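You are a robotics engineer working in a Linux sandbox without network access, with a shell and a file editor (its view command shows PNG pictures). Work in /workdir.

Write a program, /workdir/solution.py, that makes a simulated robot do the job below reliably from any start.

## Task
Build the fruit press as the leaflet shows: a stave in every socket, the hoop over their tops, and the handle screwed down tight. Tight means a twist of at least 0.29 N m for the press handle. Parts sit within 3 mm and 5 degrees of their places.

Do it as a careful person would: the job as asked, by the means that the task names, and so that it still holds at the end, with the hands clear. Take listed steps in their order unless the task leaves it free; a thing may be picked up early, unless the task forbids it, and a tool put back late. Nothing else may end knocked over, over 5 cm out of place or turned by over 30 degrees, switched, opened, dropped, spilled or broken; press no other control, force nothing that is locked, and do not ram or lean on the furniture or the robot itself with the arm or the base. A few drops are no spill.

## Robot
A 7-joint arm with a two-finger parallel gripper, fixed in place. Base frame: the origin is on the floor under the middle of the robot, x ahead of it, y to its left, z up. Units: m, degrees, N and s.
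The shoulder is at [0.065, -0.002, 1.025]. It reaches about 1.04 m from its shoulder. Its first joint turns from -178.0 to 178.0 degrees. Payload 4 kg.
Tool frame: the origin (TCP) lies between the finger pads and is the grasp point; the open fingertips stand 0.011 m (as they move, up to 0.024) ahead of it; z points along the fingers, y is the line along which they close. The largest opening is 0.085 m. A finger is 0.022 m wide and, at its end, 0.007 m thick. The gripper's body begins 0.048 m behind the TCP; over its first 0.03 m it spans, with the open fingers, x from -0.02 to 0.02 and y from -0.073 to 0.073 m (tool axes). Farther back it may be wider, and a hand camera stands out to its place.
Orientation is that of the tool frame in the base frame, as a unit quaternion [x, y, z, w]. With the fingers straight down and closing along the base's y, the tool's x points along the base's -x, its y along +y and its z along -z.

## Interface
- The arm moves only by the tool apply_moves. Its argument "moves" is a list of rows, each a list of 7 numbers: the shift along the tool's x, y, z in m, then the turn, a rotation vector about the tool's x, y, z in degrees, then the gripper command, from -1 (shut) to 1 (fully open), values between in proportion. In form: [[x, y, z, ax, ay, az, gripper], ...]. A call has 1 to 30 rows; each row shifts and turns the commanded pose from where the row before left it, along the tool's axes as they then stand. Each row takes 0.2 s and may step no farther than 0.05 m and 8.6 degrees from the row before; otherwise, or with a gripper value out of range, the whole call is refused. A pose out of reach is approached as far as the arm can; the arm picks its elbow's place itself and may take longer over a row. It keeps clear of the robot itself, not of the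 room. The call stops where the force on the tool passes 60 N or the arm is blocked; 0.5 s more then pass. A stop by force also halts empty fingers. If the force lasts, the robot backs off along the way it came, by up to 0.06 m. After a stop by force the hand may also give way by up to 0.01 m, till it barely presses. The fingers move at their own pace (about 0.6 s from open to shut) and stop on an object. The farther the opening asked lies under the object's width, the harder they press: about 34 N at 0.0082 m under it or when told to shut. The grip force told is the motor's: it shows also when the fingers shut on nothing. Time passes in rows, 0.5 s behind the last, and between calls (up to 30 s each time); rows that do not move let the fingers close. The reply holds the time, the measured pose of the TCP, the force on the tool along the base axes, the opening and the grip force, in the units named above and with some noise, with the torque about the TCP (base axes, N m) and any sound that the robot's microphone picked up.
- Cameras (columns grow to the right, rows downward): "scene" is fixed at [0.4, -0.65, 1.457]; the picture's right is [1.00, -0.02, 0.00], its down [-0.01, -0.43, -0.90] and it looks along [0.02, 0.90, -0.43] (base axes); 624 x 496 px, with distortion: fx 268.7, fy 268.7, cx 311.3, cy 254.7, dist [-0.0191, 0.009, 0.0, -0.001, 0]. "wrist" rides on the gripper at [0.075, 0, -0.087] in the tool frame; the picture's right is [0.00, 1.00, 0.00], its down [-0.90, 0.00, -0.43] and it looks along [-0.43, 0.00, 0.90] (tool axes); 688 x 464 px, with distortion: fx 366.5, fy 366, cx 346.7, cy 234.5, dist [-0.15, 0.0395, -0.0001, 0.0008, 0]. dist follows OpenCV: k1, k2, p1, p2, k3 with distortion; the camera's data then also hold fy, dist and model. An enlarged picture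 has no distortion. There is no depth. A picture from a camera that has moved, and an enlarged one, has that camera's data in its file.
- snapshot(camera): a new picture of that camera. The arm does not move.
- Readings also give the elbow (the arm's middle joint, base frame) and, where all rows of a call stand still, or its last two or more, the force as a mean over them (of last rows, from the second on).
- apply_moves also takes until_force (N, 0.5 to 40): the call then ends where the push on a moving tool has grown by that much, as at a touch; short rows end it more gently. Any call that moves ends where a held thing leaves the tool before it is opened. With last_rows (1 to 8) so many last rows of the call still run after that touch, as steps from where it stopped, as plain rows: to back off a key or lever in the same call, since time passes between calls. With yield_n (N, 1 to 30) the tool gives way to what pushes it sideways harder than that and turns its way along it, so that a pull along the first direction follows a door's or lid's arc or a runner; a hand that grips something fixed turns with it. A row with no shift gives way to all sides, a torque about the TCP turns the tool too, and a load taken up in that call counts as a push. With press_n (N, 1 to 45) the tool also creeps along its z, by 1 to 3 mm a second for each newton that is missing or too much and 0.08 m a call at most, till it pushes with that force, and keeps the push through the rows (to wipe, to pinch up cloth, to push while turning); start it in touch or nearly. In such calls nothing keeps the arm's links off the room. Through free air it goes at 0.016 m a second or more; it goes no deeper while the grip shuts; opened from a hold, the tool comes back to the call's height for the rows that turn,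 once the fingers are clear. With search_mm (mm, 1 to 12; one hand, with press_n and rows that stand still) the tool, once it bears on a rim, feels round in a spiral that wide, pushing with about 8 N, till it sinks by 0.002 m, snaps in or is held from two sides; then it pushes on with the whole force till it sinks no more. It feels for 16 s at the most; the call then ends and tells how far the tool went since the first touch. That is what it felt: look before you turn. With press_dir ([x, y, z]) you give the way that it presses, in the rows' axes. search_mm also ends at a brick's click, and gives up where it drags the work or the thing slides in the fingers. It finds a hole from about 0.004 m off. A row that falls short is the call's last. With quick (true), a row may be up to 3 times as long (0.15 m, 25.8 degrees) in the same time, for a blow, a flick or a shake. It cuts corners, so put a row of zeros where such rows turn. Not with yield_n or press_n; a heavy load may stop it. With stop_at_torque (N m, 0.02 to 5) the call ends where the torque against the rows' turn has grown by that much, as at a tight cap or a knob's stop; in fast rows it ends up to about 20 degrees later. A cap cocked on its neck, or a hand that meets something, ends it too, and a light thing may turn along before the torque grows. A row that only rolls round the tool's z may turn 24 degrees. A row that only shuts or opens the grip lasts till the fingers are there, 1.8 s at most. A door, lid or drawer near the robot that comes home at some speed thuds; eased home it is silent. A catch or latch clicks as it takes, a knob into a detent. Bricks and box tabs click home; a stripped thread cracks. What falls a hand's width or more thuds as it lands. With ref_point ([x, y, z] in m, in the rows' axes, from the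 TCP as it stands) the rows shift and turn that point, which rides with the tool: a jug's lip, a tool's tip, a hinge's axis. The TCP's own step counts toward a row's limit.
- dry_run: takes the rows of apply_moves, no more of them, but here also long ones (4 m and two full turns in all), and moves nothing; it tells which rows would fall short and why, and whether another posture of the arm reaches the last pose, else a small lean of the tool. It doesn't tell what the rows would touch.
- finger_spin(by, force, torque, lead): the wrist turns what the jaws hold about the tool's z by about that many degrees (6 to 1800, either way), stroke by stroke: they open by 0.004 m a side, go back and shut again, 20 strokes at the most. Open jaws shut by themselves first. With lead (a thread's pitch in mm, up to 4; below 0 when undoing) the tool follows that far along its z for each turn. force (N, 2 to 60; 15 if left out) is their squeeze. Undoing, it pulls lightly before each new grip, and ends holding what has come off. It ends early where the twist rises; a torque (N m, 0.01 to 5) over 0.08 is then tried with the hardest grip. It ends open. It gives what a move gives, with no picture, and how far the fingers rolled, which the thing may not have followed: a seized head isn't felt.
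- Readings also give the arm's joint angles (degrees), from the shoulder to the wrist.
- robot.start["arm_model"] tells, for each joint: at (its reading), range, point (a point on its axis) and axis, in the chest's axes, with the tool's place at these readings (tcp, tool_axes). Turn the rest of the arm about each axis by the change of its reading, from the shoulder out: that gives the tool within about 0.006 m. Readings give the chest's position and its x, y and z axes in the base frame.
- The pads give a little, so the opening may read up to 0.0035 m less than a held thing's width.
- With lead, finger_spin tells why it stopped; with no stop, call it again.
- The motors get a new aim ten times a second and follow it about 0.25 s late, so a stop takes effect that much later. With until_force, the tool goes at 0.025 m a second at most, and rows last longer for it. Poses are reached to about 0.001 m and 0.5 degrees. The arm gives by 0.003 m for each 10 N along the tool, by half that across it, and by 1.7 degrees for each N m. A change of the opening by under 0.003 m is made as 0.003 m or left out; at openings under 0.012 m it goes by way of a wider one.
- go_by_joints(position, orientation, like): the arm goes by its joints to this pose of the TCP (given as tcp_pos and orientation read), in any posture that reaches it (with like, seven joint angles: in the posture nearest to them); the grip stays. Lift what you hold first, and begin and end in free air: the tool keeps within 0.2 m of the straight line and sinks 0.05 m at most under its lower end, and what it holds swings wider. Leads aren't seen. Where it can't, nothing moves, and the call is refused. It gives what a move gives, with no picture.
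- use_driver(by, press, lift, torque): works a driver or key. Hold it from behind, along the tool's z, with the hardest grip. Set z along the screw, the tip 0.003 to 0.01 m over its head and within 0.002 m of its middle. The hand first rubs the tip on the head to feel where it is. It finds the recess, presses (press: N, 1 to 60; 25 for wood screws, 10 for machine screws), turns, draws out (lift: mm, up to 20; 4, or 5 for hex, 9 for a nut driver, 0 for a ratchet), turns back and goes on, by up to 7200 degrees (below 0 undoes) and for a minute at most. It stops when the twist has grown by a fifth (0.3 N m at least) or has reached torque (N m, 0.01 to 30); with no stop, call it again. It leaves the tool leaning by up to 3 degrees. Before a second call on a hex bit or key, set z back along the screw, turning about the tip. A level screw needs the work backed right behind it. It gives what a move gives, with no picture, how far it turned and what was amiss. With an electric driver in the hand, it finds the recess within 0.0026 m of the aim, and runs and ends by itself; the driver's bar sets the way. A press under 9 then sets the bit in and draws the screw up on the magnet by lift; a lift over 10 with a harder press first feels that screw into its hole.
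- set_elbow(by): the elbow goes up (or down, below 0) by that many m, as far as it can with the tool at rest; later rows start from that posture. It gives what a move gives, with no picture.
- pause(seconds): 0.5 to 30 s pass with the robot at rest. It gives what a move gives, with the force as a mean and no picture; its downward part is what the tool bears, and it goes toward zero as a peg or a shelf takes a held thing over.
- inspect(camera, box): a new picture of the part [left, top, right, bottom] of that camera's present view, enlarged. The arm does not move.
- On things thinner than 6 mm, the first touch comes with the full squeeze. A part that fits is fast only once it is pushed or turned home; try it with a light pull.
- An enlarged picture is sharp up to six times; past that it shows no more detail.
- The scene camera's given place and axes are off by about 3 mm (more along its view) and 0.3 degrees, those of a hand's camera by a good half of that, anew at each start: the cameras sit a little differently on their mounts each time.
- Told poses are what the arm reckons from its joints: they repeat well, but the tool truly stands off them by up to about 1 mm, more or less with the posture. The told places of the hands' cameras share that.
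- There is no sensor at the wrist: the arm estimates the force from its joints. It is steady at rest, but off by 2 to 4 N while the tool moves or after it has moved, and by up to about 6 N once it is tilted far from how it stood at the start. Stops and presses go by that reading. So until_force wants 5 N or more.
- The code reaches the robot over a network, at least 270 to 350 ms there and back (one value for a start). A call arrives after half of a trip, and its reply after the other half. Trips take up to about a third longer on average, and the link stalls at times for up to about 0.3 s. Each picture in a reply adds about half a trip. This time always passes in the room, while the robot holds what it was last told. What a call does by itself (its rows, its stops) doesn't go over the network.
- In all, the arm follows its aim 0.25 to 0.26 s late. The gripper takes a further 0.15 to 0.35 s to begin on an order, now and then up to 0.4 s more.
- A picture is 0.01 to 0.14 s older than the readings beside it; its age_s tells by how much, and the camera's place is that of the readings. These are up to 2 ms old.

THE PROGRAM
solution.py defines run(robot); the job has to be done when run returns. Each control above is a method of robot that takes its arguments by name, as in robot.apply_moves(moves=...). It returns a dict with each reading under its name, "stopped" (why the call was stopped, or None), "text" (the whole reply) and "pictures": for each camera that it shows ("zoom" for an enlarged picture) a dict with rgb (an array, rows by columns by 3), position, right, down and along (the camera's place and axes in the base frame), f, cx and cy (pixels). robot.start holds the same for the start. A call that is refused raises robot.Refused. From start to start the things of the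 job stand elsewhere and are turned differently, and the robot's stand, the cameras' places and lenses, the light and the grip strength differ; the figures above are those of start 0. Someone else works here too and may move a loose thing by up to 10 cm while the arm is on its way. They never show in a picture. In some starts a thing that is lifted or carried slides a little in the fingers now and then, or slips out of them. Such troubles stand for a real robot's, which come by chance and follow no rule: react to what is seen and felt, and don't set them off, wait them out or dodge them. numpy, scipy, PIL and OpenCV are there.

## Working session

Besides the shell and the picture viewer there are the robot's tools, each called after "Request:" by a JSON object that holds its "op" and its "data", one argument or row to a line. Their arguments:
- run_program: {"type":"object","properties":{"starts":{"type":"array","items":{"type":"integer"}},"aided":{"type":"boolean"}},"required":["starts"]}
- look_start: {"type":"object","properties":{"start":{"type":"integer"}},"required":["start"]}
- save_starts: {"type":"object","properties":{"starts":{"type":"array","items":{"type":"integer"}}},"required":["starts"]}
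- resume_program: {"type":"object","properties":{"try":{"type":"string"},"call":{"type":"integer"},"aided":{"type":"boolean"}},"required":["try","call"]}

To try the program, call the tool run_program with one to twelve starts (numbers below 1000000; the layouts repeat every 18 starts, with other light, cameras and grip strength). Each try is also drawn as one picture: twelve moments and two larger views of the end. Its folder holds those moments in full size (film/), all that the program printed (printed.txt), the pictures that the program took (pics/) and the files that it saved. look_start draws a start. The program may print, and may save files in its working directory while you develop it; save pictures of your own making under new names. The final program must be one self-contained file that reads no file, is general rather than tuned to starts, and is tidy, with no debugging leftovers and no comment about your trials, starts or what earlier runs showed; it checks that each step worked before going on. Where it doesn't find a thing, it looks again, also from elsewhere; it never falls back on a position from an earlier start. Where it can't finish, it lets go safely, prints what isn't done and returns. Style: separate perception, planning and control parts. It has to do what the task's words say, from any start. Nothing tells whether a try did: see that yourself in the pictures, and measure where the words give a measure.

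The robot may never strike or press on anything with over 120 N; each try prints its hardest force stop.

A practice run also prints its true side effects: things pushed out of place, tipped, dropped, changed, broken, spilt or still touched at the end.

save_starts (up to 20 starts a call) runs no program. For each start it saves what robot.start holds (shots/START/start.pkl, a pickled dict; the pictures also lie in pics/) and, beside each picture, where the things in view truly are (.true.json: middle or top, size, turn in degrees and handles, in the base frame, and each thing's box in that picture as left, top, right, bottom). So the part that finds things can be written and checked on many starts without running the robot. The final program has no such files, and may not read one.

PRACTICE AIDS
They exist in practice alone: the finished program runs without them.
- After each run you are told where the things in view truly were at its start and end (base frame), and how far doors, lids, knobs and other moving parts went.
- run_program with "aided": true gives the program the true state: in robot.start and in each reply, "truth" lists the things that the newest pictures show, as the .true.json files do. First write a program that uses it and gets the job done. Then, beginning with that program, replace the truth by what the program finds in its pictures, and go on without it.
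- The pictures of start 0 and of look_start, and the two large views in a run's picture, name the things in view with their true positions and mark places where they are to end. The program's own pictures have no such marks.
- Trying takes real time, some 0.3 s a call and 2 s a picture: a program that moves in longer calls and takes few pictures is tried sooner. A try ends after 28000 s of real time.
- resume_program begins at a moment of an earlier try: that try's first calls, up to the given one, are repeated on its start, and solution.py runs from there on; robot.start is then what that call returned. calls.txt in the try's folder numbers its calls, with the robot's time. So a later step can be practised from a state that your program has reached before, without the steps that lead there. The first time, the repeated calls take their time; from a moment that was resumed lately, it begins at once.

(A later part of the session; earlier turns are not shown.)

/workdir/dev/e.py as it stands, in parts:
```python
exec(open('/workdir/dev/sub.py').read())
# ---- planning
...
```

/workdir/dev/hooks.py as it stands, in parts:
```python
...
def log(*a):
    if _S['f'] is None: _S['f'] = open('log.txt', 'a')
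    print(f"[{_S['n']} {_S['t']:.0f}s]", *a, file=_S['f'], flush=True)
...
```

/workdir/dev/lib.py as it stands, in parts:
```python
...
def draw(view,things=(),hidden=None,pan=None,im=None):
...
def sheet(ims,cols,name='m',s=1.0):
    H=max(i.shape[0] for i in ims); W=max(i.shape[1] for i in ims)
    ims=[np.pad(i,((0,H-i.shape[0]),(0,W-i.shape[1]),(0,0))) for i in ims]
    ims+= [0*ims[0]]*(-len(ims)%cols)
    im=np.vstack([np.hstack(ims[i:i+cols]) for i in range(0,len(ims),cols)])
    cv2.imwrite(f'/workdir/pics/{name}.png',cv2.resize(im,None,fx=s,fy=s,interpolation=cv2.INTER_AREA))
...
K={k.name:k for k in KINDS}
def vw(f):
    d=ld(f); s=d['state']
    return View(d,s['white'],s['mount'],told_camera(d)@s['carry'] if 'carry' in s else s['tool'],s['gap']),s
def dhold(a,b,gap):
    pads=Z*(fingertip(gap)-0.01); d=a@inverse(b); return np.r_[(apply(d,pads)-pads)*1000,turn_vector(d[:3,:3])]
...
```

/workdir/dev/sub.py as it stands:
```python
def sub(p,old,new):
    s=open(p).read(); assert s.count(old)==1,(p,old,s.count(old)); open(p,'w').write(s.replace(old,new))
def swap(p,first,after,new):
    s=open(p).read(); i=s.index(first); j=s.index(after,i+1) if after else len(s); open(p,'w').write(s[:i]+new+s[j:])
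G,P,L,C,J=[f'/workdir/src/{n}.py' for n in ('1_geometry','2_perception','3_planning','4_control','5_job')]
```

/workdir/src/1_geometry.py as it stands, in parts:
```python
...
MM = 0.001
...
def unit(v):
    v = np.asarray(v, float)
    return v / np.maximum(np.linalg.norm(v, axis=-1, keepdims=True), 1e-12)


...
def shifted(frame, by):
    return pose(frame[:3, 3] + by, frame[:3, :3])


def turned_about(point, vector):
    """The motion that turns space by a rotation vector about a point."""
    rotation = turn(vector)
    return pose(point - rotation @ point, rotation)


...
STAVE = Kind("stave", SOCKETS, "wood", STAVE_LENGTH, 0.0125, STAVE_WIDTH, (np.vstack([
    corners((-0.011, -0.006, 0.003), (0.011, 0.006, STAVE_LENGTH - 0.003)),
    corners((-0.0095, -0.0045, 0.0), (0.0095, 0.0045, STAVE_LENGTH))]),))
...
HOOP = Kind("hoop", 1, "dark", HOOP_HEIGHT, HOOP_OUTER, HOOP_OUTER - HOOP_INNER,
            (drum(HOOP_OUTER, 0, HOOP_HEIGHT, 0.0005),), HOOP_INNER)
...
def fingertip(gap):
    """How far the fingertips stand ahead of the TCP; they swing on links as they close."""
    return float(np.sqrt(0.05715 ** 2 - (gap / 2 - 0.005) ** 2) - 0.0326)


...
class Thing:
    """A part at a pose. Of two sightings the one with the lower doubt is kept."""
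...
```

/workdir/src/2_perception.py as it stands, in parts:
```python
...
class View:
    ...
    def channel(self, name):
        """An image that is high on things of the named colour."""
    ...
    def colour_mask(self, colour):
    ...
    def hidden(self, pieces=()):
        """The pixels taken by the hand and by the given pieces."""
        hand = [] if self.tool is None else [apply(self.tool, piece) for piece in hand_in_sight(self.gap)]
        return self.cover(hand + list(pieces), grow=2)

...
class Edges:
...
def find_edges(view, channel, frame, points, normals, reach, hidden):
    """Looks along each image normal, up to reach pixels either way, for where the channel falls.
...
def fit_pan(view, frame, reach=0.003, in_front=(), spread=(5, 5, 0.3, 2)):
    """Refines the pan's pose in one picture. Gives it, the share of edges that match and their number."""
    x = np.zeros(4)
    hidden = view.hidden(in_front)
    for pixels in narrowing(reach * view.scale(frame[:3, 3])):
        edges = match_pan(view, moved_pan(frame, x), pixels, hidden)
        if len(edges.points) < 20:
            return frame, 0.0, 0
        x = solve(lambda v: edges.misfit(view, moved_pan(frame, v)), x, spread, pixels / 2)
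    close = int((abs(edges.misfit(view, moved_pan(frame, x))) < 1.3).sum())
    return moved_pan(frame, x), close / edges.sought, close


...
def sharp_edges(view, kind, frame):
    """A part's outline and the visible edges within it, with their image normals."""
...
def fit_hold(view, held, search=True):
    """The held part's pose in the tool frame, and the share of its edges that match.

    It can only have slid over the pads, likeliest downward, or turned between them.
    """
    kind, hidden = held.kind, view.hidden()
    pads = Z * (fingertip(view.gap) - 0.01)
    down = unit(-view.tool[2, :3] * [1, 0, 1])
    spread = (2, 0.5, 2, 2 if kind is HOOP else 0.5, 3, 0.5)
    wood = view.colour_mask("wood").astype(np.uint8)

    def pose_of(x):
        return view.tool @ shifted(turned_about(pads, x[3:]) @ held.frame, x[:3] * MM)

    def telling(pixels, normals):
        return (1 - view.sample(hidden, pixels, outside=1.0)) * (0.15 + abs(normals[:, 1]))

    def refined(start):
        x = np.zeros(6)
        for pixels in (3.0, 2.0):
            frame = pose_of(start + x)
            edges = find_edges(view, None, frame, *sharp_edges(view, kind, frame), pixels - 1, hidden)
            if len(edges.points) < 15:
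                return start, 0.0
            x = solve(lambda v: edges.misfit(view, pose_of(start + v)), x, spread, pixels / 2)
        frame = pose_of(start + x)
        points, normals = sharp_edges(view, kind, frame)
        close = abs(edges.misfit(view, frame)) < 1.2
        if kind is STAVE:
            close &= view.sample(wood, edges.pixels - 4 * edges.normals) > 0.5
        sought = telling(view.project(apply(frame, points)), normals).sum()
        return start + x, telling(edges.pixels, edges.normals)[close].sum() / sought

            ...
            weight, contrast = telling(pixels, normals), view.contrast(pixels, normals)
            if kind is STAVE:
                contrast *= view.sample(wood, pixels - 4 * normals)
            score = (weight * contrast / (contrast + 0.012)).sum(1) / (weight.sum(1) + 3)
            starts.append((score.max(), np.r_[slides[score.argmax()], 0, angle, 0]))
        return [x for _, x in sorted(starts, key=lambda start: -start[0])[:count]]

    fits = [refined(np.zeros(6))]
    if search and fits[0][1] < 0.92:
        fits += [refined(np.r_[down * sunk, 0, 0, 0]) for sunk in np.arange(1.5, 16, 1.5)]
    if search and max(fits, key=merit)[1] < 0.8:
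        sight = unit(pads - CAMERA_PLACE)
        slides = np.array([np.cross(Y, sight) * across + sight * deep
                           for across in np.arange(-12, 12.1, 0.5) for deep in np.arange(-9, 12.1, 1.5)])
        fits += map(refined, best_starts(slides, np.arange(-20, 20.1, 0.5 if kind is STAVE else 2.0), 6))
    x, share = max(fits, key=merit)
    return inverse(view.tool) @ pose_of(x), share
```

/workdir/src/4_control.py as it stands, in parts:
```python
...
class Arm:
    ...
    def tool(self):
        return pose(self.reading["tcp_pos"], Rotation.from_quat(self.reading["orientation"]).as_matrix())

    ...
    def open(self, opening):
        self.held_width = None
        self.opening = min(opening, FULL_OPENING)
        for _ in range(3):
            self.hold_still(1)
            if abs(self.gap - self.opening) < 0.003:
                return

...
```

View /workdir/pics/m.png

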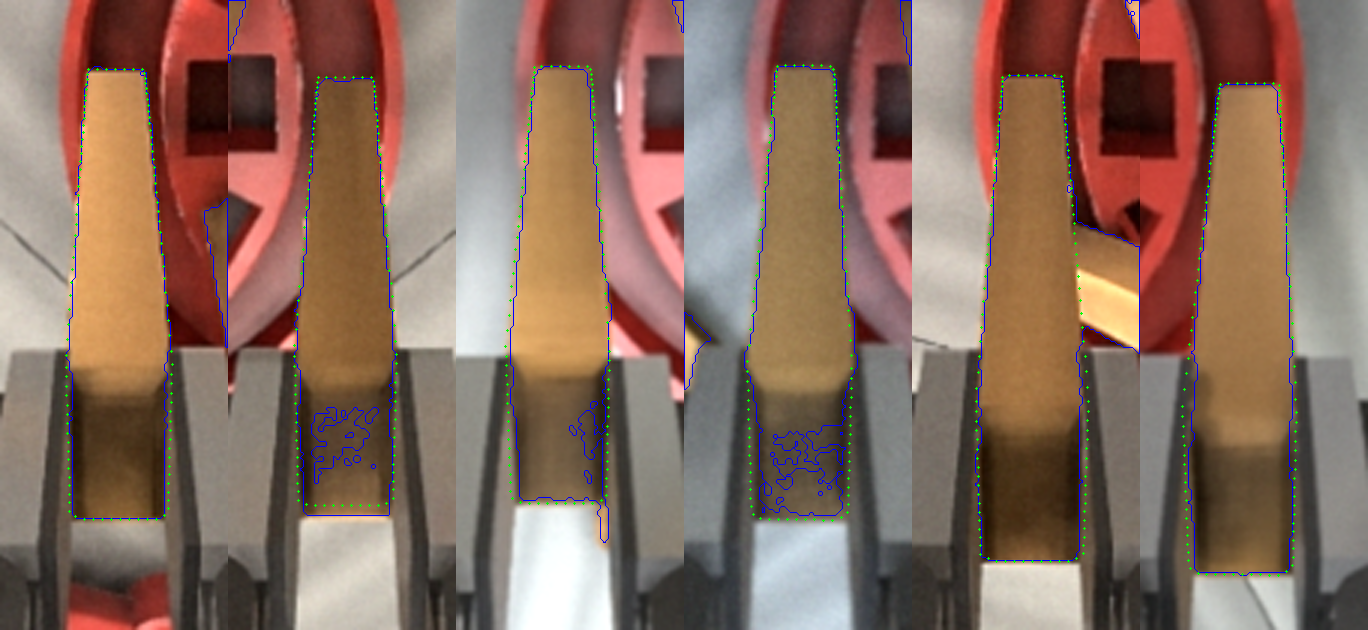

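```bash
cd /workdir && cat > dev/ed.py <<'EOF'
exec(open('/workdir/dev/sub.py').read())
sub(P,'''    spread = (2, 0.5, 2, 2 if kind is HOOP else 0.5, 3, 0.5)
    wood = view.colour_mask("wood").astype(np.uint8)
''','''    spread = (2, 0.5, 2, 2, 3, 2) if kind is HOOP else (2, 0.5, 2, 0.5, 3, 0.5)
    sags = np.outer((0, 2, 4, 6, 8) if kind is HOOP else 0, unit(np.cross(held.middle * Y, down)))
    wood = (view.channel("wood") > 0.05).astype(np.uint8)
''')
sub(P,"*sharp_edges(view, kind, frame), pixels - 1, hidden)","*sharp_edges(view, kind, frame), 3, hidden)")
sub(P,'''    if search and fits[0][1] < 0.92:
        fits += [refined(np.r_[down * sunk, 0, 0, 0]) for sunk in np.arange(1.5, 16, 1.5)]
''','''    if search:
        fits += [refined(np.r_[down * sunk, sag]) for sunk in range(2, 16, 2) for sag in sags]
''')
EOF
python3 dev/ed.py; cat > dev/t.py <<'EOF'
exec(open('/workdir/dev/lib.py').read())
ims=[]
for f in '021_start0/0435 021_start8/0440 021_start0/0440 021_start13/0393 021_start13/0314 020_start9/0177 021_start6/0229 019_start3/0085 021_start13/0398 020_start2/0143 020_start8/0177'.split():
    v,st=vw(f'/workdir/runs/{f}.pkl'); n,fr,_=st['held'][0]; h=Thing(K[n],fr)
    t=time.time(); g,sh=fit_hold(v,h); print(f,n,dhold(g,fr,v.gap),round(sh,2),'down',-v.tool[2,:3],'gap',v.gap,round(time.time()-t,2))
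    ims.append(draw(v,[Thing(h.kind,v.tool@g)]))
sheet(ims[:2],2)
R={}
for f in sorted(glob.glob('/workdir/runs/021_start*/*_hold.jpg')):
    v,st=vw(f.replace('_hold.jpg','.pkl')); n,fr,_=st['held'][0]; h=Thing(K[n],fr)
    g,sh=fit_hold(v,h); d=dhold(g,fr,v.gap); key=n+('_up' if n=='stave' and fr[2,2]<-0.93 else '')
    if np.hypot(d[0],d[2])>3 or sh<0.8: print(f[14:],key,d,round(sh,2))
    else: R.setdefault(key,[]).append(np.r_[d,sh])
for k,r in R.items(): print(k,len(r),np.mean(r,0),np.std(r,0))
EOF
python3 dev/t.py
```

```text
021_start0/0435 hoop [ 0.76 -0.41  8.25 -4.12  8.49 -1.76] 0.63 down [-0.5   0.    0.87] gap 0.0228 1.65
021_start8/0440 hoop [-3.13  0.2   0.43 -1.09  4.1  -4.69] 0.96 down [-0.84 -0.    0.54] gap 0.0232 0.34
021_start0/0440 hoop [ 0.07  0.08  1.15  1.71 -6.35  1.36] 0.9 down [-0.5  -0.    0.87] gap 0.0228 0.36
021_start13/0393 stave [-0.02 -0.08  8.94  0.17  0.08 -0.02] 0.99 down [-0. -0.  1.] gap 0.0119 0.05
021_start13/0314 stave [ 0.15 -0.16  9.48 -0.05 -1.1  -0.04] 1.0 down [-0. -0.  1.] gap 0.0119 0.05
020_start9/0177 stave [ 0.95  0.35 11.85  0.24 -0.38  0.06] 1.0 down [0. 0. 1.] gap 0.012 0.05
021_start6/0229 stave [-1.76  0.64 10.21 -0.46  0.95  0.13] 1.01 down [-0.03  0.05  1.  ] gap 0.012 0.05
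019_start3/0085 block [-1.07  0.15  5.17  0.09  0.2  -0.01] 0.95 down [0. 0. 1.] gap 0.0477 0.06
021_start13/0398 stave [ 8.29  0.18 -0.17 -0.22  5.9   0.04] 0.63 down [ 0.03 -0.    1.  ] gap 0.0119 1.95
020_start2/0143 stave [-0.47  0.1  -7.37 -0.24 -4.17  0.02] 0.97 down [0. 0. 1.] gap 0.012 1.86
020_start8/0177 collar [ 0.53 -0.01 -2.3   0.02 13.64 -0.  ] 0.86 down [-0.01 -0.    1.  ] gap 0.0304 0.65
021_start0/0435_hold.jpg hoop [ 0.76 -0.41  8.25 -4.12  8.49 -1.76] 0.63
021_start12/0040_hold.jpg plate [ 0.06 -0.57  1.47  0.15 -1.37  0.23] 0.74
021_start12/0046_hold.jpg plate [ 0.63 -0.07  0.82  0.01 -1.5   0.01] 0.72
021_start12/0327_hold.jpg stave_up [-1.58 -0.19  3.23 -0.18  0.96 -0.04] 1.01
021_start12/0343_hold.jpg stave [ 0.54 -0.19  4.27  0.02 -0.5   0.  ] 0.94
021_start12/0447_hold.jpg handle [ 0.81 -0.3  -1.28 -0.08  0.46  0.01] 0.76
021_start13/0314_hold.jpg stave_up [ 0.15 -0.16  9.48 -0.05 -1.1  -0.04] 1.0
021_start13/0393_hold.jpg stave_up [-0.02 -0.08  8.94  0.17  0.08 -0.02] 0.99
021_start13/0398_hold.jpg stave_up [ 8.29  0.18 -0.17 -0.22  5.9   0.04] 0.63
021_start14/0040_hold.jpg plate [ 0.48 -0.31 -0.03 -0.02 -0.93 -0.02] 0.79
021_start14/0266_hold.jpg stave [-0.9  -0.01  3.28  0.28 -1.02 -0.28] 0.94
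021_start14/0333_hold.jpg stave_up [-1.82 -0.22  2.54  0.38  0.77 -0.04] 0.92
021_start14/0485_hold.jpg handle [ 0.93  0.22 -1.13 -0.01  1.15 -0.12] 0.75
021_start15/0040_hold.jpg plate [ 0.8   0.03  0.87  0.01 -1.07  0.03] 0.79
021_start15/0046_hold.jpg plate [-0.02  0.04 -0.14 -0.01  0.23 -0.02] 0.77
021_start16/0513_hold.jpg handle [ 2.91 -0.43 -1.17  0.04  0.78 -0.09] 0.78
021_start17/0040_hold.jpg plate [-1.22  0.11  0.12 -0.06  0.26 -0.09] 0.74
021_start17/0046_hold.jpg plate [-0.51  0.17  0.53 -0.    0.37 -0.03] 0.74
021_start5/0040_hold.jpg plate [-1.32  0.11  0.32 -0.03  0.18 -0.04] 0.78
021_start5/0046_hold.jpg plate [-0.46  0.07  0.6   0.    0.39  0.01] 0.79
021_start5/0170_hold.jpg stave_up [-0.65 -0.08  3.02 -0.14  0.95 -0.02] 0.98
021_start6/0109_hold.jpg stave [ 2.    0.45  2.37  0.01  0.27 -0.1 ] 0.97
021_start6/0122_hold.jpg stave_up [ 1.64  0.28  6.78 -0.04 -0.36  0.05] 1.02
021_start6/0229_hold.jpg stave_up [-1.76  0.64 10.21 -0.46  0.95  0.13] 1.01
021_start8/0046_hold.jpg plate [-1.39  0.05  1.52 -0.09 -0.44 -0.12] 0.76
021_start8/0440_hold.jpg hoop [-3.13  0.2   0.43 -1.09  4.1  -4.69] 0.96
021_start8/0477_hold.jpg handle [ 0.61  0.37 -1.42  0.    0.3   0.06] 0.77
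021_start9/0040_hold.jpg plate [ 0.13  0.04  0.66 -0.17 -1.15 -0.24] 0.78
021_start9/0046_hold.jpg plate [-0.46  0.14  0.6  -0.11  0.3  -0.15] 0.77
021_start9/0282_hold.jpg stave_up [-1.68  0.24  2.77 -0.08  0.86  0.04] 0.94
plate 12 [-0.31 -0.07  0.33 -0.    0.18 -0.    0.86] [0.61 0.32 0.55 0.08 0.36 0.1  0.03]
block 36 [-0.35  0.11  0.47  0.03 -0.04  0.02  0.92] [0.63 0.51 0.56 0.11 0.5  0.08 0.05]
stave 151 [-0.37  0.03  1.1  -0.   -0.33 -0.02  0.95] [0.75 0.41 0.75 0.17 0.75 0.27 0.03]
stave_up 133 [0.03 0.02 0.77 0.05 0.27 0.   0.97] [0.63 0.3  0.77 0.23 0.23 0.06 0.03]
hoop 7 [ 0.3  -0.09  0.4   0.23 -1.19 -0.06  0.89] [0.34 0.29 0.48 0.67 2.11 0.77 0.03]
collar 8 [-0.33 -0.09  0.48  0.01  0.89 -0.    0.88] [0.76 0.26 0.62 0.03 0.41 0.   0.04]
handle 4 [ 0.86 -0.15 -0.62 -0.01  0.48  0.01  0.83] [0.74 0.24 0.13 0.03 0.3  0.04 0.02]
```

```bash
cd /workdir && cat > dev/ed.py <<'EOF'
exec(open('/workdir/dev/sub.py').read())
sub(P,'''        for pixels in (3.0, 2.0):
            frame = pose_of(start + x)
            edges = find_edges(view, None, frame, *sharp_edges(view, kind, frame), 3, hidden)
''','''        for reach in (3 if kind is STAVE else 2, 1):
            frame = pose_of(start + x)
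            edges = find_edges(view, None, frame, *sharp_edges(view, kind, frame), reach, hidden)
''')
sub(P,"x, spread, pixels / 2)\n        frame = pose_of(start + x)","x, spread, (reach + 1) / 2)\n        frame = pose_of(start + x)")
EOF
python3 dev/ed.py; cat > dev/t.py <<'EOF'
exec(open('/workdir/dev/lib.py').read())
import re
E=[]
for d in sorted(glob.glob('/workdir/runs/021_start*')):
    L=open(d+'/log.txt').read().split('\n')
    for i,l in enumerate(L):
        if '  hold' in l:
            n=int(l[1:].split()[0]); v,st=vw(f'{d}/{n:04d}.pkl'); k,fr,_=st['held'][0]
            if k!='stave': continue
            old=[float(x) for x in re.findall(r'-?\d+\.?\d*',l.split('hold')[1])]
            dn=[float(x) for x in re.findall(r'-?\d+\.?\d*',next(x for x in L[i:] if '  down' in x).split('down')[1])]
            g,sh=fit_hold(v,Thing(STAVE,fr)); x=dhold(g,fr,v.gap)
            pads=Z*(fingertip(v.gap)-0.01); o=shifted(turned_about(pads,old[3:6])@fr,np.array(old[:3])*MM)
            foot=(v.tool@g-v.tool@o)[:3,3]*1000; e=foot[2]+dn[2]; E.append(e)
            if abs(e)>2 or np.hypot(*foot[:2])>1: print(d[-7:],n,fr[2,2]<-.93,x,round(sh,2),'foot',foot,'down',dn[2])
print(np.median(E),np.percentile(np.abs(E),[50,90]))
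v,st=vw('/workdir/runs/021_start0/0435.pkl'); h=Thing(HOOP,st['held'][0][1]); g,sh=fit_hold(v,h); print(dhold(g,h.frame,v.gap),sh)
cv2.imwrite('pics/m.png',cv2.resize(draw(v,[Thing(HOOP,v.tool@g)],v.hidden())[60:,:430],None,fx=2,fy=2))
EOF
python3 dev/t.py
```

```text
_start0 253 True [-0.16 -0.22  0.68 -0.27  0.19 -0.05] 0.99 foot [-0.04 -0.03 -0.03] down 16.9
start12 223 True [-0.07 -0.4   1.42  0.02  0.66 -0.08] 0.99 foot [-0.17  0.05 -0.88] down -1.3
start12 237 False [ 0.27 -0.62  2.95 -0.07 -1.22  0.2 ] 0.97 foot [-1.14  1.99 -1.42] down 0.0
start12 287 False [ 0.6  -0.52  2.57 -0.04 -1.42  0.18] 0.97 foot [-0.86  1.48 -0.93] down -0.2
start12 314 False [ 0.3  -0.48  3.04 -0.09 -1.2   0.2 ] 0.97 foot [-1.15  1.99 -1.41] down 0.2
start12 327 True [-0.84 -0.2   2.34 -0.18  0.7  -0.04] 0.99 foot [-0.15  0.12 -0.93] down -1.4
start12 343 False [ 0.52 -0.17  4.24  0.03 -0.39 -0.01] 0.96 foot [-0.63  2.37 -2.6 ] down -0.2
start13 314 True [ 0.15 -0.16  9.48 -0.05 -1.09 -0.03] 1.0 foot [-0.92  0.83 -4.79] down 4.7
start13 393 True [-0.02 -0.08  8.93  0.17  0.08 -0.02] 1.0 foot [-1.96 -2.08 -9.91] down 26.4
start13 398 True [ 6.35  0.17  2.18 -0.38  6.66  0.05] 0.72 foot [-1.81 -2.68 -0.52] down 7.4
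start13 412 False [-0.06 -0.09  2.22 -0.07 -0.49  0.11] 0.99 foot [ 1.08  1.88 -2.  ] down -1.3
start14 159 False [-0.39 -0.14  2.89  0.11 -0.74 -0.12] 0.91 foot [-0.01 -1.88 -1.58] down -0.3
start14 294 False [ 0.61  0.02  2.73  0.05 -1.95 -0.12] 0.96 foot [ 1.16  0.62 -0.65] down -1.0
start14 333 True [-1.42 -0.22  2.95  0.39  0.51 -0.06] 0.95 foot [ 0.37  0.6  -2.46] down -1.0
start15 222 True [-0.24  0.2   0.25 -0.18  0.53  0.04] 0.95 foot [-0.03 -0.1   0.01] down 15.5
start15 251 True [-1.15  0.44  2.61 -0.11  0.59  0.09] 1.01 foot [-0.32 -0.31 -1.77] down -0.8
start15 291 False [ 1.46  0.16  2.69 -0.21 -1.49  0.3 ] 0.93 foot [-1.62  2.61 -1.02] down -0.9
start15 303 True [-1.54  0.08  2.95 -0.17  0.7   0.01] 1.0 foot [-0.48  0.01 -2.07] down -1.3
start15 316 False [ 1.18  0.14  2.2  -0.07 -1.38  0.08] 0.98 foot [-1.62 -0.47 -0.8 ] down -0.5
start16 135 False [ 0.82 -0.1   2.37 -0.22 -0.77  0.28] 0.98 foot [ 1.7   0.98 -1.93] down 0.1
start17 338 True [ 1.13  0.42 -0.08  0.22  0.19  0.08] 0.98 foot [-0.02  0.04 -0.04] down 17.5
start17 423 False [-0.73  0.53  1.93  0.26 -0.36 -0.39] 0.94 foot [ 0.47  1.68 -1.47] down 0.0
_start4 182 False [-0.63 -0.24  1.59  0.31 -0.76 -0.39] 0.95 foot [-1.38  0.82 -1.06] down -0.3
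_start4 220 True [-0.37 -0.14  2.14 -0.1   0.29 -0.02] 0.97 foot [-0.18  0.15 -0.9 ] down -1.4
_start5 116 True [-0.56  0.19  3.81 -0.19  1.14  0.04] 1.0 foot [-0.69  0.23 -3.18] down -0.5
_start5 143 True [-0.01  0.15  2.2  -0.24  0.65  0.02] 1.0 foot [-0.21  0.12 -0.93] down -1.1
_start5 170 True [-0.64 -0.09  3.01 -0.14  0.95 -0.02] 1.0 foot [-0.28  0.34 -1.83] down -1.2
_start5 196 True [-0.04 -0.12  0.88 -0.17  0.17 -0.02] 0.96 foot [-0.02 -0.02 -0.01] down 17.3
_start5 214 False [ 0.66 -0.21  2.59 -0.29 -1.06  0.37] 0.98 foot [ 0.74  2.87 -2.15] down 0.2
_start5 227 True [-0.49 -0.2   1.21 -0.14  0.53 -0.04] 1.0 foot [ 0.16  0.12 -0.79] down 15.3
_start5 315 True [-0.47  0.08  1.34 -0.09  0.48  0.02] 0.99 foot [ 0.15  0.1  -0.78] down 17.7
_start5 357 True [-1.06 -0.    1.65  0.04  0.59 -0.01] 1.0 foot [ 0.1   0.21 -0.91] down -1.2
_start6 122 True [ 1.62  0.28  6.71 -0.04 -0.34  0.05] 1.02 foot [-1.71 -0.3  -6.27] down 5.5
_start6 229 True [-1.59  0.64 10.42 -0.46  0.84  0.13] 1.01 foot [-0.82  1.18 -6.47] down 1.8
_start6 343 True [1.06 0.45 0.1  0.35 0.31 0.08] 0.92 foot [ 0.   -0.03 -0.01] down 17.1
_start8 156 False [ 0.33  0.11  2.57  0.37 -0.59 -0.39] 0.98 foot [-1.19  2.3  -2.45] down -0.0
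_start8 233 False [ 0.13  0.26  2.89  0.45 -0.85 -0.59] 0.99 foot [ 0.07  2.82 -2.01] down 0.1
_start8 325 True [-0.27  0.15  1.84  0.22  0.46  0.02] 1.0 foot [-0.18  0.16 -0.95] down 15.2
_start9 230 True [-1.35  0.4   2.12 -0.06  0.46  0.08] 0.95 foot [-0.22  0.03 -0.93] down -1.4
_start9 269 False [-1.19  0.52  2.28  0.08 -0.8  -0.19] 0.95 foot [-0.55  2.17 -1.31] down -0.9
_start9 420 False [ 1.63  0.48  1.57  0.12 -0.25 -0.27] 1.0 foot [ 0.54 -1.05 -0.69] down -0.1
_start9 433 True [-1.09  0.44  3.12 -0.01  0.29  0.09] 1.0 foot [-0.46 -0.57 -2.55] down -0.9
-0.6296638599800501 [0.71 1.92]
[ 0.53 -0.4  10.04 -2.92  8.87 -1.67] 0.6310516165741911
```

View /workdir/pics/m.png

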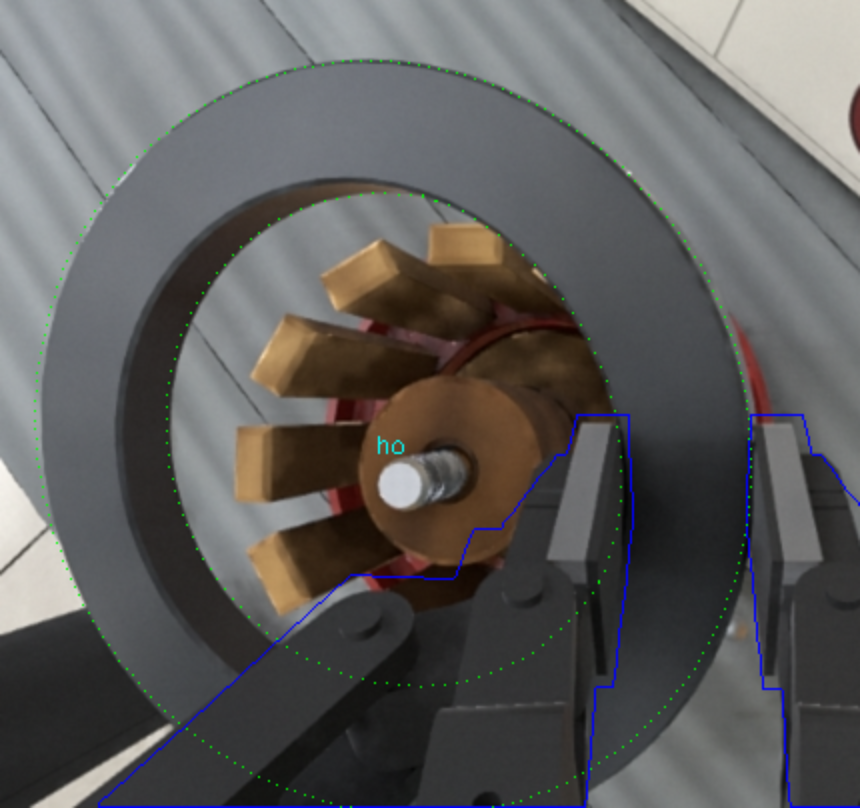

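```bash
cd /workdir && wc -l src/* && cat src/1_geometry.py
```

```text
  268 src/1_geometry.py
  563 src/2_perception.py
  465 src/3_planning.py
  148 src/4_control.py
  449 src/5_job.py
 1893 total
"""Builds the fruit press in the leaflet's order: plate, blocks, staves, hoop, collar, handle.

The file has five parts: geometry (the kit's and the hand's shapes), perception, planning,
control, and the job itself. Lengths are in m, angles in degrees, poses are 4 x 4 matrices.
"""
import itertools
from dataclasses import dataclass
from functools import lru_cache

import cv2
import numpy as np
from scipy.ndimage import gaussian_filter1d, map_coordinates
from scipy.spatial.transform import Rotation

# =====================================================================================
# Geometry
# =====================================================================================

MM = 0.001
X, Y, Z = np.eye(3)

STAVE_WIDTH, STAVE_THICK, STAVE_LENGTH = 0.022, 0.012, 0.125
SOCKETS, SOCKET_CIRCLE, SOCKET_WIDTH, SOCKET_THICK = 12, 0.064, 0.0227, 0.0127
PAN_FLOOR, PAN_RADIUS = 0.040, 0.099
RING_TOP, RING_RADIUS = 0.058, 0.0753
RIM_TOP, RIM_INNER = 0.054, 0.0949
SPINDLE_TOP, SPINDLE_RADIUS, THREAD_PITCH, THREAD_LENGTH = 0.207, 0.006, 0.002, 0.008
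PLATE_HEIGHT, BLOCK_HEIGHT, COLLAR_HEIGHT, HANDLE_HEIGHT = 0.030, 0.036, 0.012, 0.024
HOOP_OUTER, HOOP_INNER, HOOP_HEIGHT, HOOP_LIP = 0.075, 0.052, 0.020, 0.0075
HOOP_SEAT = PAN_FLOOR + STAVE_LENGTH - 0.016
PLATE_HUB_RADIUS = 0.020
PAD_HALF_WIDTH = 0.011
FULL_OPENING = 0.085
CAMERA_PLACE = np.array([0.075, 0.0, -0.0875])


def unit(v):
    v = np.asarray(v, float)
    return v / np.maximum(np.linalg.norm(v, axis=-1, keepdims=True), 1e-12)


def wrap(angle, period=360.0):
    return (angle + period / 2) % period - period / 2


def bearing(v):
    return float(np.degrees(np.arctan2(v[1], v[0])))


def direction(angle):
    a = np.radians(angle)
    return np.stack([np.cos(a), np.sin(a), np.zeros_like(a)], -1)


def turn(vector):
    """Rotation matrix of a rotation vector in degrees."""
    return cv2.Rodrigues(np.radians(np.asarray(vector, float)))[0]


def turn_vector(rotation):
    return Rotation.from_matrix(rotation).as_rotvec(degrees=True)


def pose(place=(0, 0, 0), rotation=np.eye(3)):
    out = np.eye(4)
    out[:3, :3], out[:3, 3] = rotation, place
    return out


def inverse(frame):
    return pose(-frame[:3, :3].T @ frame[:3, 3], frame[:3, :3].T)


def apply(frame, points):
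    return np.asarray(points) @ frame[:3, :3].T + frame[:3, 3]


def shifted(frame, by):
    return pose(frame[:3, 3] + by, frame[:3, :3])


def turned_about(point, vector):
    """The motion that turns space by a rotation vector about a point."""
    rotation = turn(vector)
    return pose(point - rotation @ point, rotation)


def rigid(frame):
    """The nearest pose with square axes."""
    u, _, vt = np.linalg.svd(frame[:3, :3])
    return pose(frame[:3, 3], u @ vt)


def between(a, b, count):
    """Evenly spaced poses from a (left out) to b."""
    shift, spin = b[:3, 3] - a[:3, 3], turn_vector(a[:3, :3].T @ b[:3, :3])
    return [pose(a[:3, 3] + shift * s, a[:3, :3] @ turn(spin * s)) for s in np.linspace(0, 1, count + 1)[1:]]


def difference(a, b):
    """How far two poses differ; a degree counts about as a millimetre."""
    return float(np.linalg.norm((a - b)[:3] * [0.04, 0.04, 0.04, 1]))


def apart(a, b):
    """Level distance between two poses."""
    return float(np.linalg.norm(a[:2, 3] - b[:2, 3]))


def lean(frame):
    """Angle between a pose's z and the vertical."""
    return float(np.degrees(np.arccos(np.clip(frame[2, 2], -1, 1))))


def attitude(heading, tilt=0.0):
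    """Tool axes with the camera toward heading and the fingers raised by tilt toward it."""
    return turn(Z * heading) @ turn(-Y * tilt) @ np.diag([1.0, -1.0, -1.0])


def circle(radius, height, count=48):
    return direction(np.arange(count) * 360 / count) * radius + Z * height


def drum(radius, low, high, bevel=0.001, at=0.0):
    rings = [(radius - bevel, low), (radius, low + bevel), (radius, high - bevel), (radius - bevel, high)]
    return np.vstack([circle(r, z) for r, z in rings]) + X * at


def corners(low, high):
    return np.array(list(itertools.product(*zip(low, high))), float)


@dataclass(frozen=True, eq=False)
class Kind:
    """A kind of part, made of convex pieces. Its origin is the middle of its foot; built in, its z points up."""
    name: str
    count: int
    colour: str
    height: float
    radius: float
    grip_width: float
    pieces: tuple
    bore: float = 0.0

    @property
    def middle(self):
        return Z * self.height / 2


STAVE = Kind("stave", SOCKETS, "wood", STAVE_LENGTH, 0.0125, STAVE_WIDTH, (np.vstack([
    corners((-0.011, -0.006, 0.003), (0.011, 0.006, STAVE_LENGTH - 0.003)),
    corners((-0.0095, -0.0045, 0.0), (0.0095, 0.0045, STAVE_LENGTH))]),))
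PLATE = Kind("plate", 1, "wood", PLATE_HEIGHT, 0.051, 0.040, (drum(0.051, 0, 0.014),), 0.0068)
BLOCK = Kind("block", 3, "wood", BLOCK_HEIGHT, 0.025, 0.050, (drum(0.025, 0, BLOCK_HEIGHT, 0.002),), 0.0068)
COLLAR = Kind("collar", 1, "wood", COLLAR_HEIGHT, 0.016, 0.032, (drum(0.016, 0, COLLAR_HEIGHT),), 0.0067)
HOOP = Kind("hoop", 1, "dark", HOOP_HEIGHT, HOOP_OUTER, HOOP_OUTER - HOOP_INNER,
            (drum(HOOP_OUTER, 0, HOOP_HEIGHT, 0.0005),), HOOP_INNER)
HANDLE = Kind("handle", 1, "red", HANDLE_HEIGHT, 0.0575, 0.032, (
    drum(0.016, 0, HANDLE_HEIGHT), corners((-0.048, -0.007, 0.008), (0.048, 0.007, 0.020)),
    drum(0.0095, 0.008, 0.026, 0.002, -0.048), drum(0.0095, 0.008, 0.026, 0.002, 0.048)), 0.0065)
KINDS = (PLATE, BLOCK, STAVE, HOOP, COLLAR, HANDLE)
HOOP_SECTORS = tuple(np.array([direction(a + b) * r + Z * z for b in (0, 15) for r, z in (
    (HOOP_INNER, HOOP_LIP), (HOOP_INNER, HOOP_HEIGHT), (HOOP_OUTER, 0), (HOOP_OUTER, HOOP_HEIGHT))])
    for a in range(0, 360, 15))
PAN_PIECES = (drum(PAN_RADIUS, 0.0, RING_TOP), drum(SPINDLE_RADIUS, PAN_FLOOR, SPINDLE_TOP))


def socket_pose(index):
    """Where a stave stands, in the pan's frame; the pan's x points away from its spout."""
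    angle = (index + 0.5) * 360 / SOCKETS
    return pose(direction(angle) * SOCKET_CIRCLE + Z * PAN_FLOOR, turn(Z * (angle + 90)))


def fingertip(gap):
    """How far the fingertips stand ahead of the TCP; they swing on links as they close."""
    return float(np.sqrt(0.05715 ** 2 - (gap / 2 - 0.005) ** 2) - 0.0326)


@dataclass(frozen=True, eq=False)
class Solid:
    """A box, or a cylinder about its z, and the extra room that it is to be given."""
    frame: np.ndarray
    half: np.ndarray
    round: bool = False
    margin: float = 0.0

    @staticmethod
    def between(low, high, **more):
        low, high = np.array(low) * MM, np.array(high) * MM
        return Solid(pose((low + high) / 2), abs(high - low) / 2, **more)

    def vertices(self):
        if self.round:
            return apply(self.frame, np.vstack([circle(self.half[0], s * self.half[2], 16) for s in (-1, 1)]))
        return apply(self.frame, corners(-self.half, self.half))

    def distance(self, points):
        local = abs((points - self.frame[:3, 3]) @ self.frame[:3, :3])
        if self.round:
            out = np.stack([np.hypot(local[:, 0], local[:, 1]), local[:, 2]], -1) - self.half[1:]
        else:
            out = local - self.half
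        return np.linalg.norm(np.maximum(out, 0), axis=-1) + np.minimum(out.max(-1), 0) - self.margin


@lru_cache(maxsize=None)
def _hand_solids(gap_mm):
    g, tip = gap_mm / 2, fingertip(gap_mm * MM) / MM
    solids = []
    for s in (-1, 1):
        solids += [Solid.between((-11, s * g, tip - 6), (11, s * (g + 7), tip)),
                   Solid.between((-11, s * g, tip - 38), (11, s * (g + 12), tip - 6)),
                   Solid.between((-14, s * g, tip - 50), (14, s * (g + 26), tip - 34)),
                   Solid.between((-19, s * g / 2, tip - 66), (19, s * min(g + 39.5, 73), tip - 48))]
    span = 58 + 0.36 * g
    return tuple(solids + [
        Solid.between((-20, -span, -94), (20, span, -42)),
        Solid.between((-39, -39, -130), (39, 39, -92), round=True, margin=0.003),
        Solid.between((-47, -47, -310), (47, 47, -130), round=True, margin=0.005),
        Solid(pose((0.0715, 0, -0.090), turn(-Y * 25.5)), np.array([0.0105, 0.022, 0.0115]), margin=0.005),
        Solid.between((30, -9, -116), (62, 9, -92), margin=0.003),
        Solid.between((-51, -18, -109), (-28, 18, -75), margin=0.004),
        Solid.between((30, -48, -153), (72, 48, -124), margin=0.005)])


def hand_solids(gap):
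    """The gripper, its cameras and the wrist, in the tool frame."""
    return _hand_solids(int(round(gap / MM)))


def hand_in_sight(gap):
    """The convex pieces of the gripper that its own camera sees, in the tool frame."""
    g, tip = gap / 2 / MM, fingertip(gap) / MM
    finger = [corners((-11, g, tip - 38), (11, g + 7.5, tip)),
              np.vstack([corners((-8, g + 6, tip - 10), (8, g + 10, tip - 8)),
                         corners((-8, g + 6, tip - 38), (8, g + 15, tip - 26))]),
              np.vstack([corners((-14, g + 3, tip - 46), (17, g + 15, tip - 38)),
                         corners((-14, 12, -70), (19.5, 20, -60))]),
              np.vstack([corners((-12, g + 10, tip - 52), (12, g + 31, tip - 42)),
                         corners((-12, 40, -75), (12, 56 + 0.4 * g, -65))])]
    return [corners((-17, -40, -70), (17, 40, -51)) * MM] + [p * [1, s, 1] * MM for p in finger for s in (-1, 1)]


def part_solids(kind, frame):
    """A part's pieces as solids, with the part at the given pose."""
    solids = []
    for piece in kind.pieces:
        low, high = piece.min(0), piece.max(0)
        solids.append(Solid(frame @ pose((low + high) / 2), (high - low) / 2, round=len(piece) > 16))
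    return tuple(solids)


@dataclass(eq=False)
class Thing:
    """A part at a pose. Of two sightings the one with the lower doubt is kept."""
    kind: Kind
    frame: np.ndarray
    doubt: float = 0.0

    @property
    def middle(self):
        return apply(self.frame, self.kind.middle)

    def pieces(self):
        """Convex pieces that together fill the part."""
        return [apply(self.frame, piece) for piece in (HOOP_SECTORS if self.kind is HOOP else self.kind.pieces)]
```

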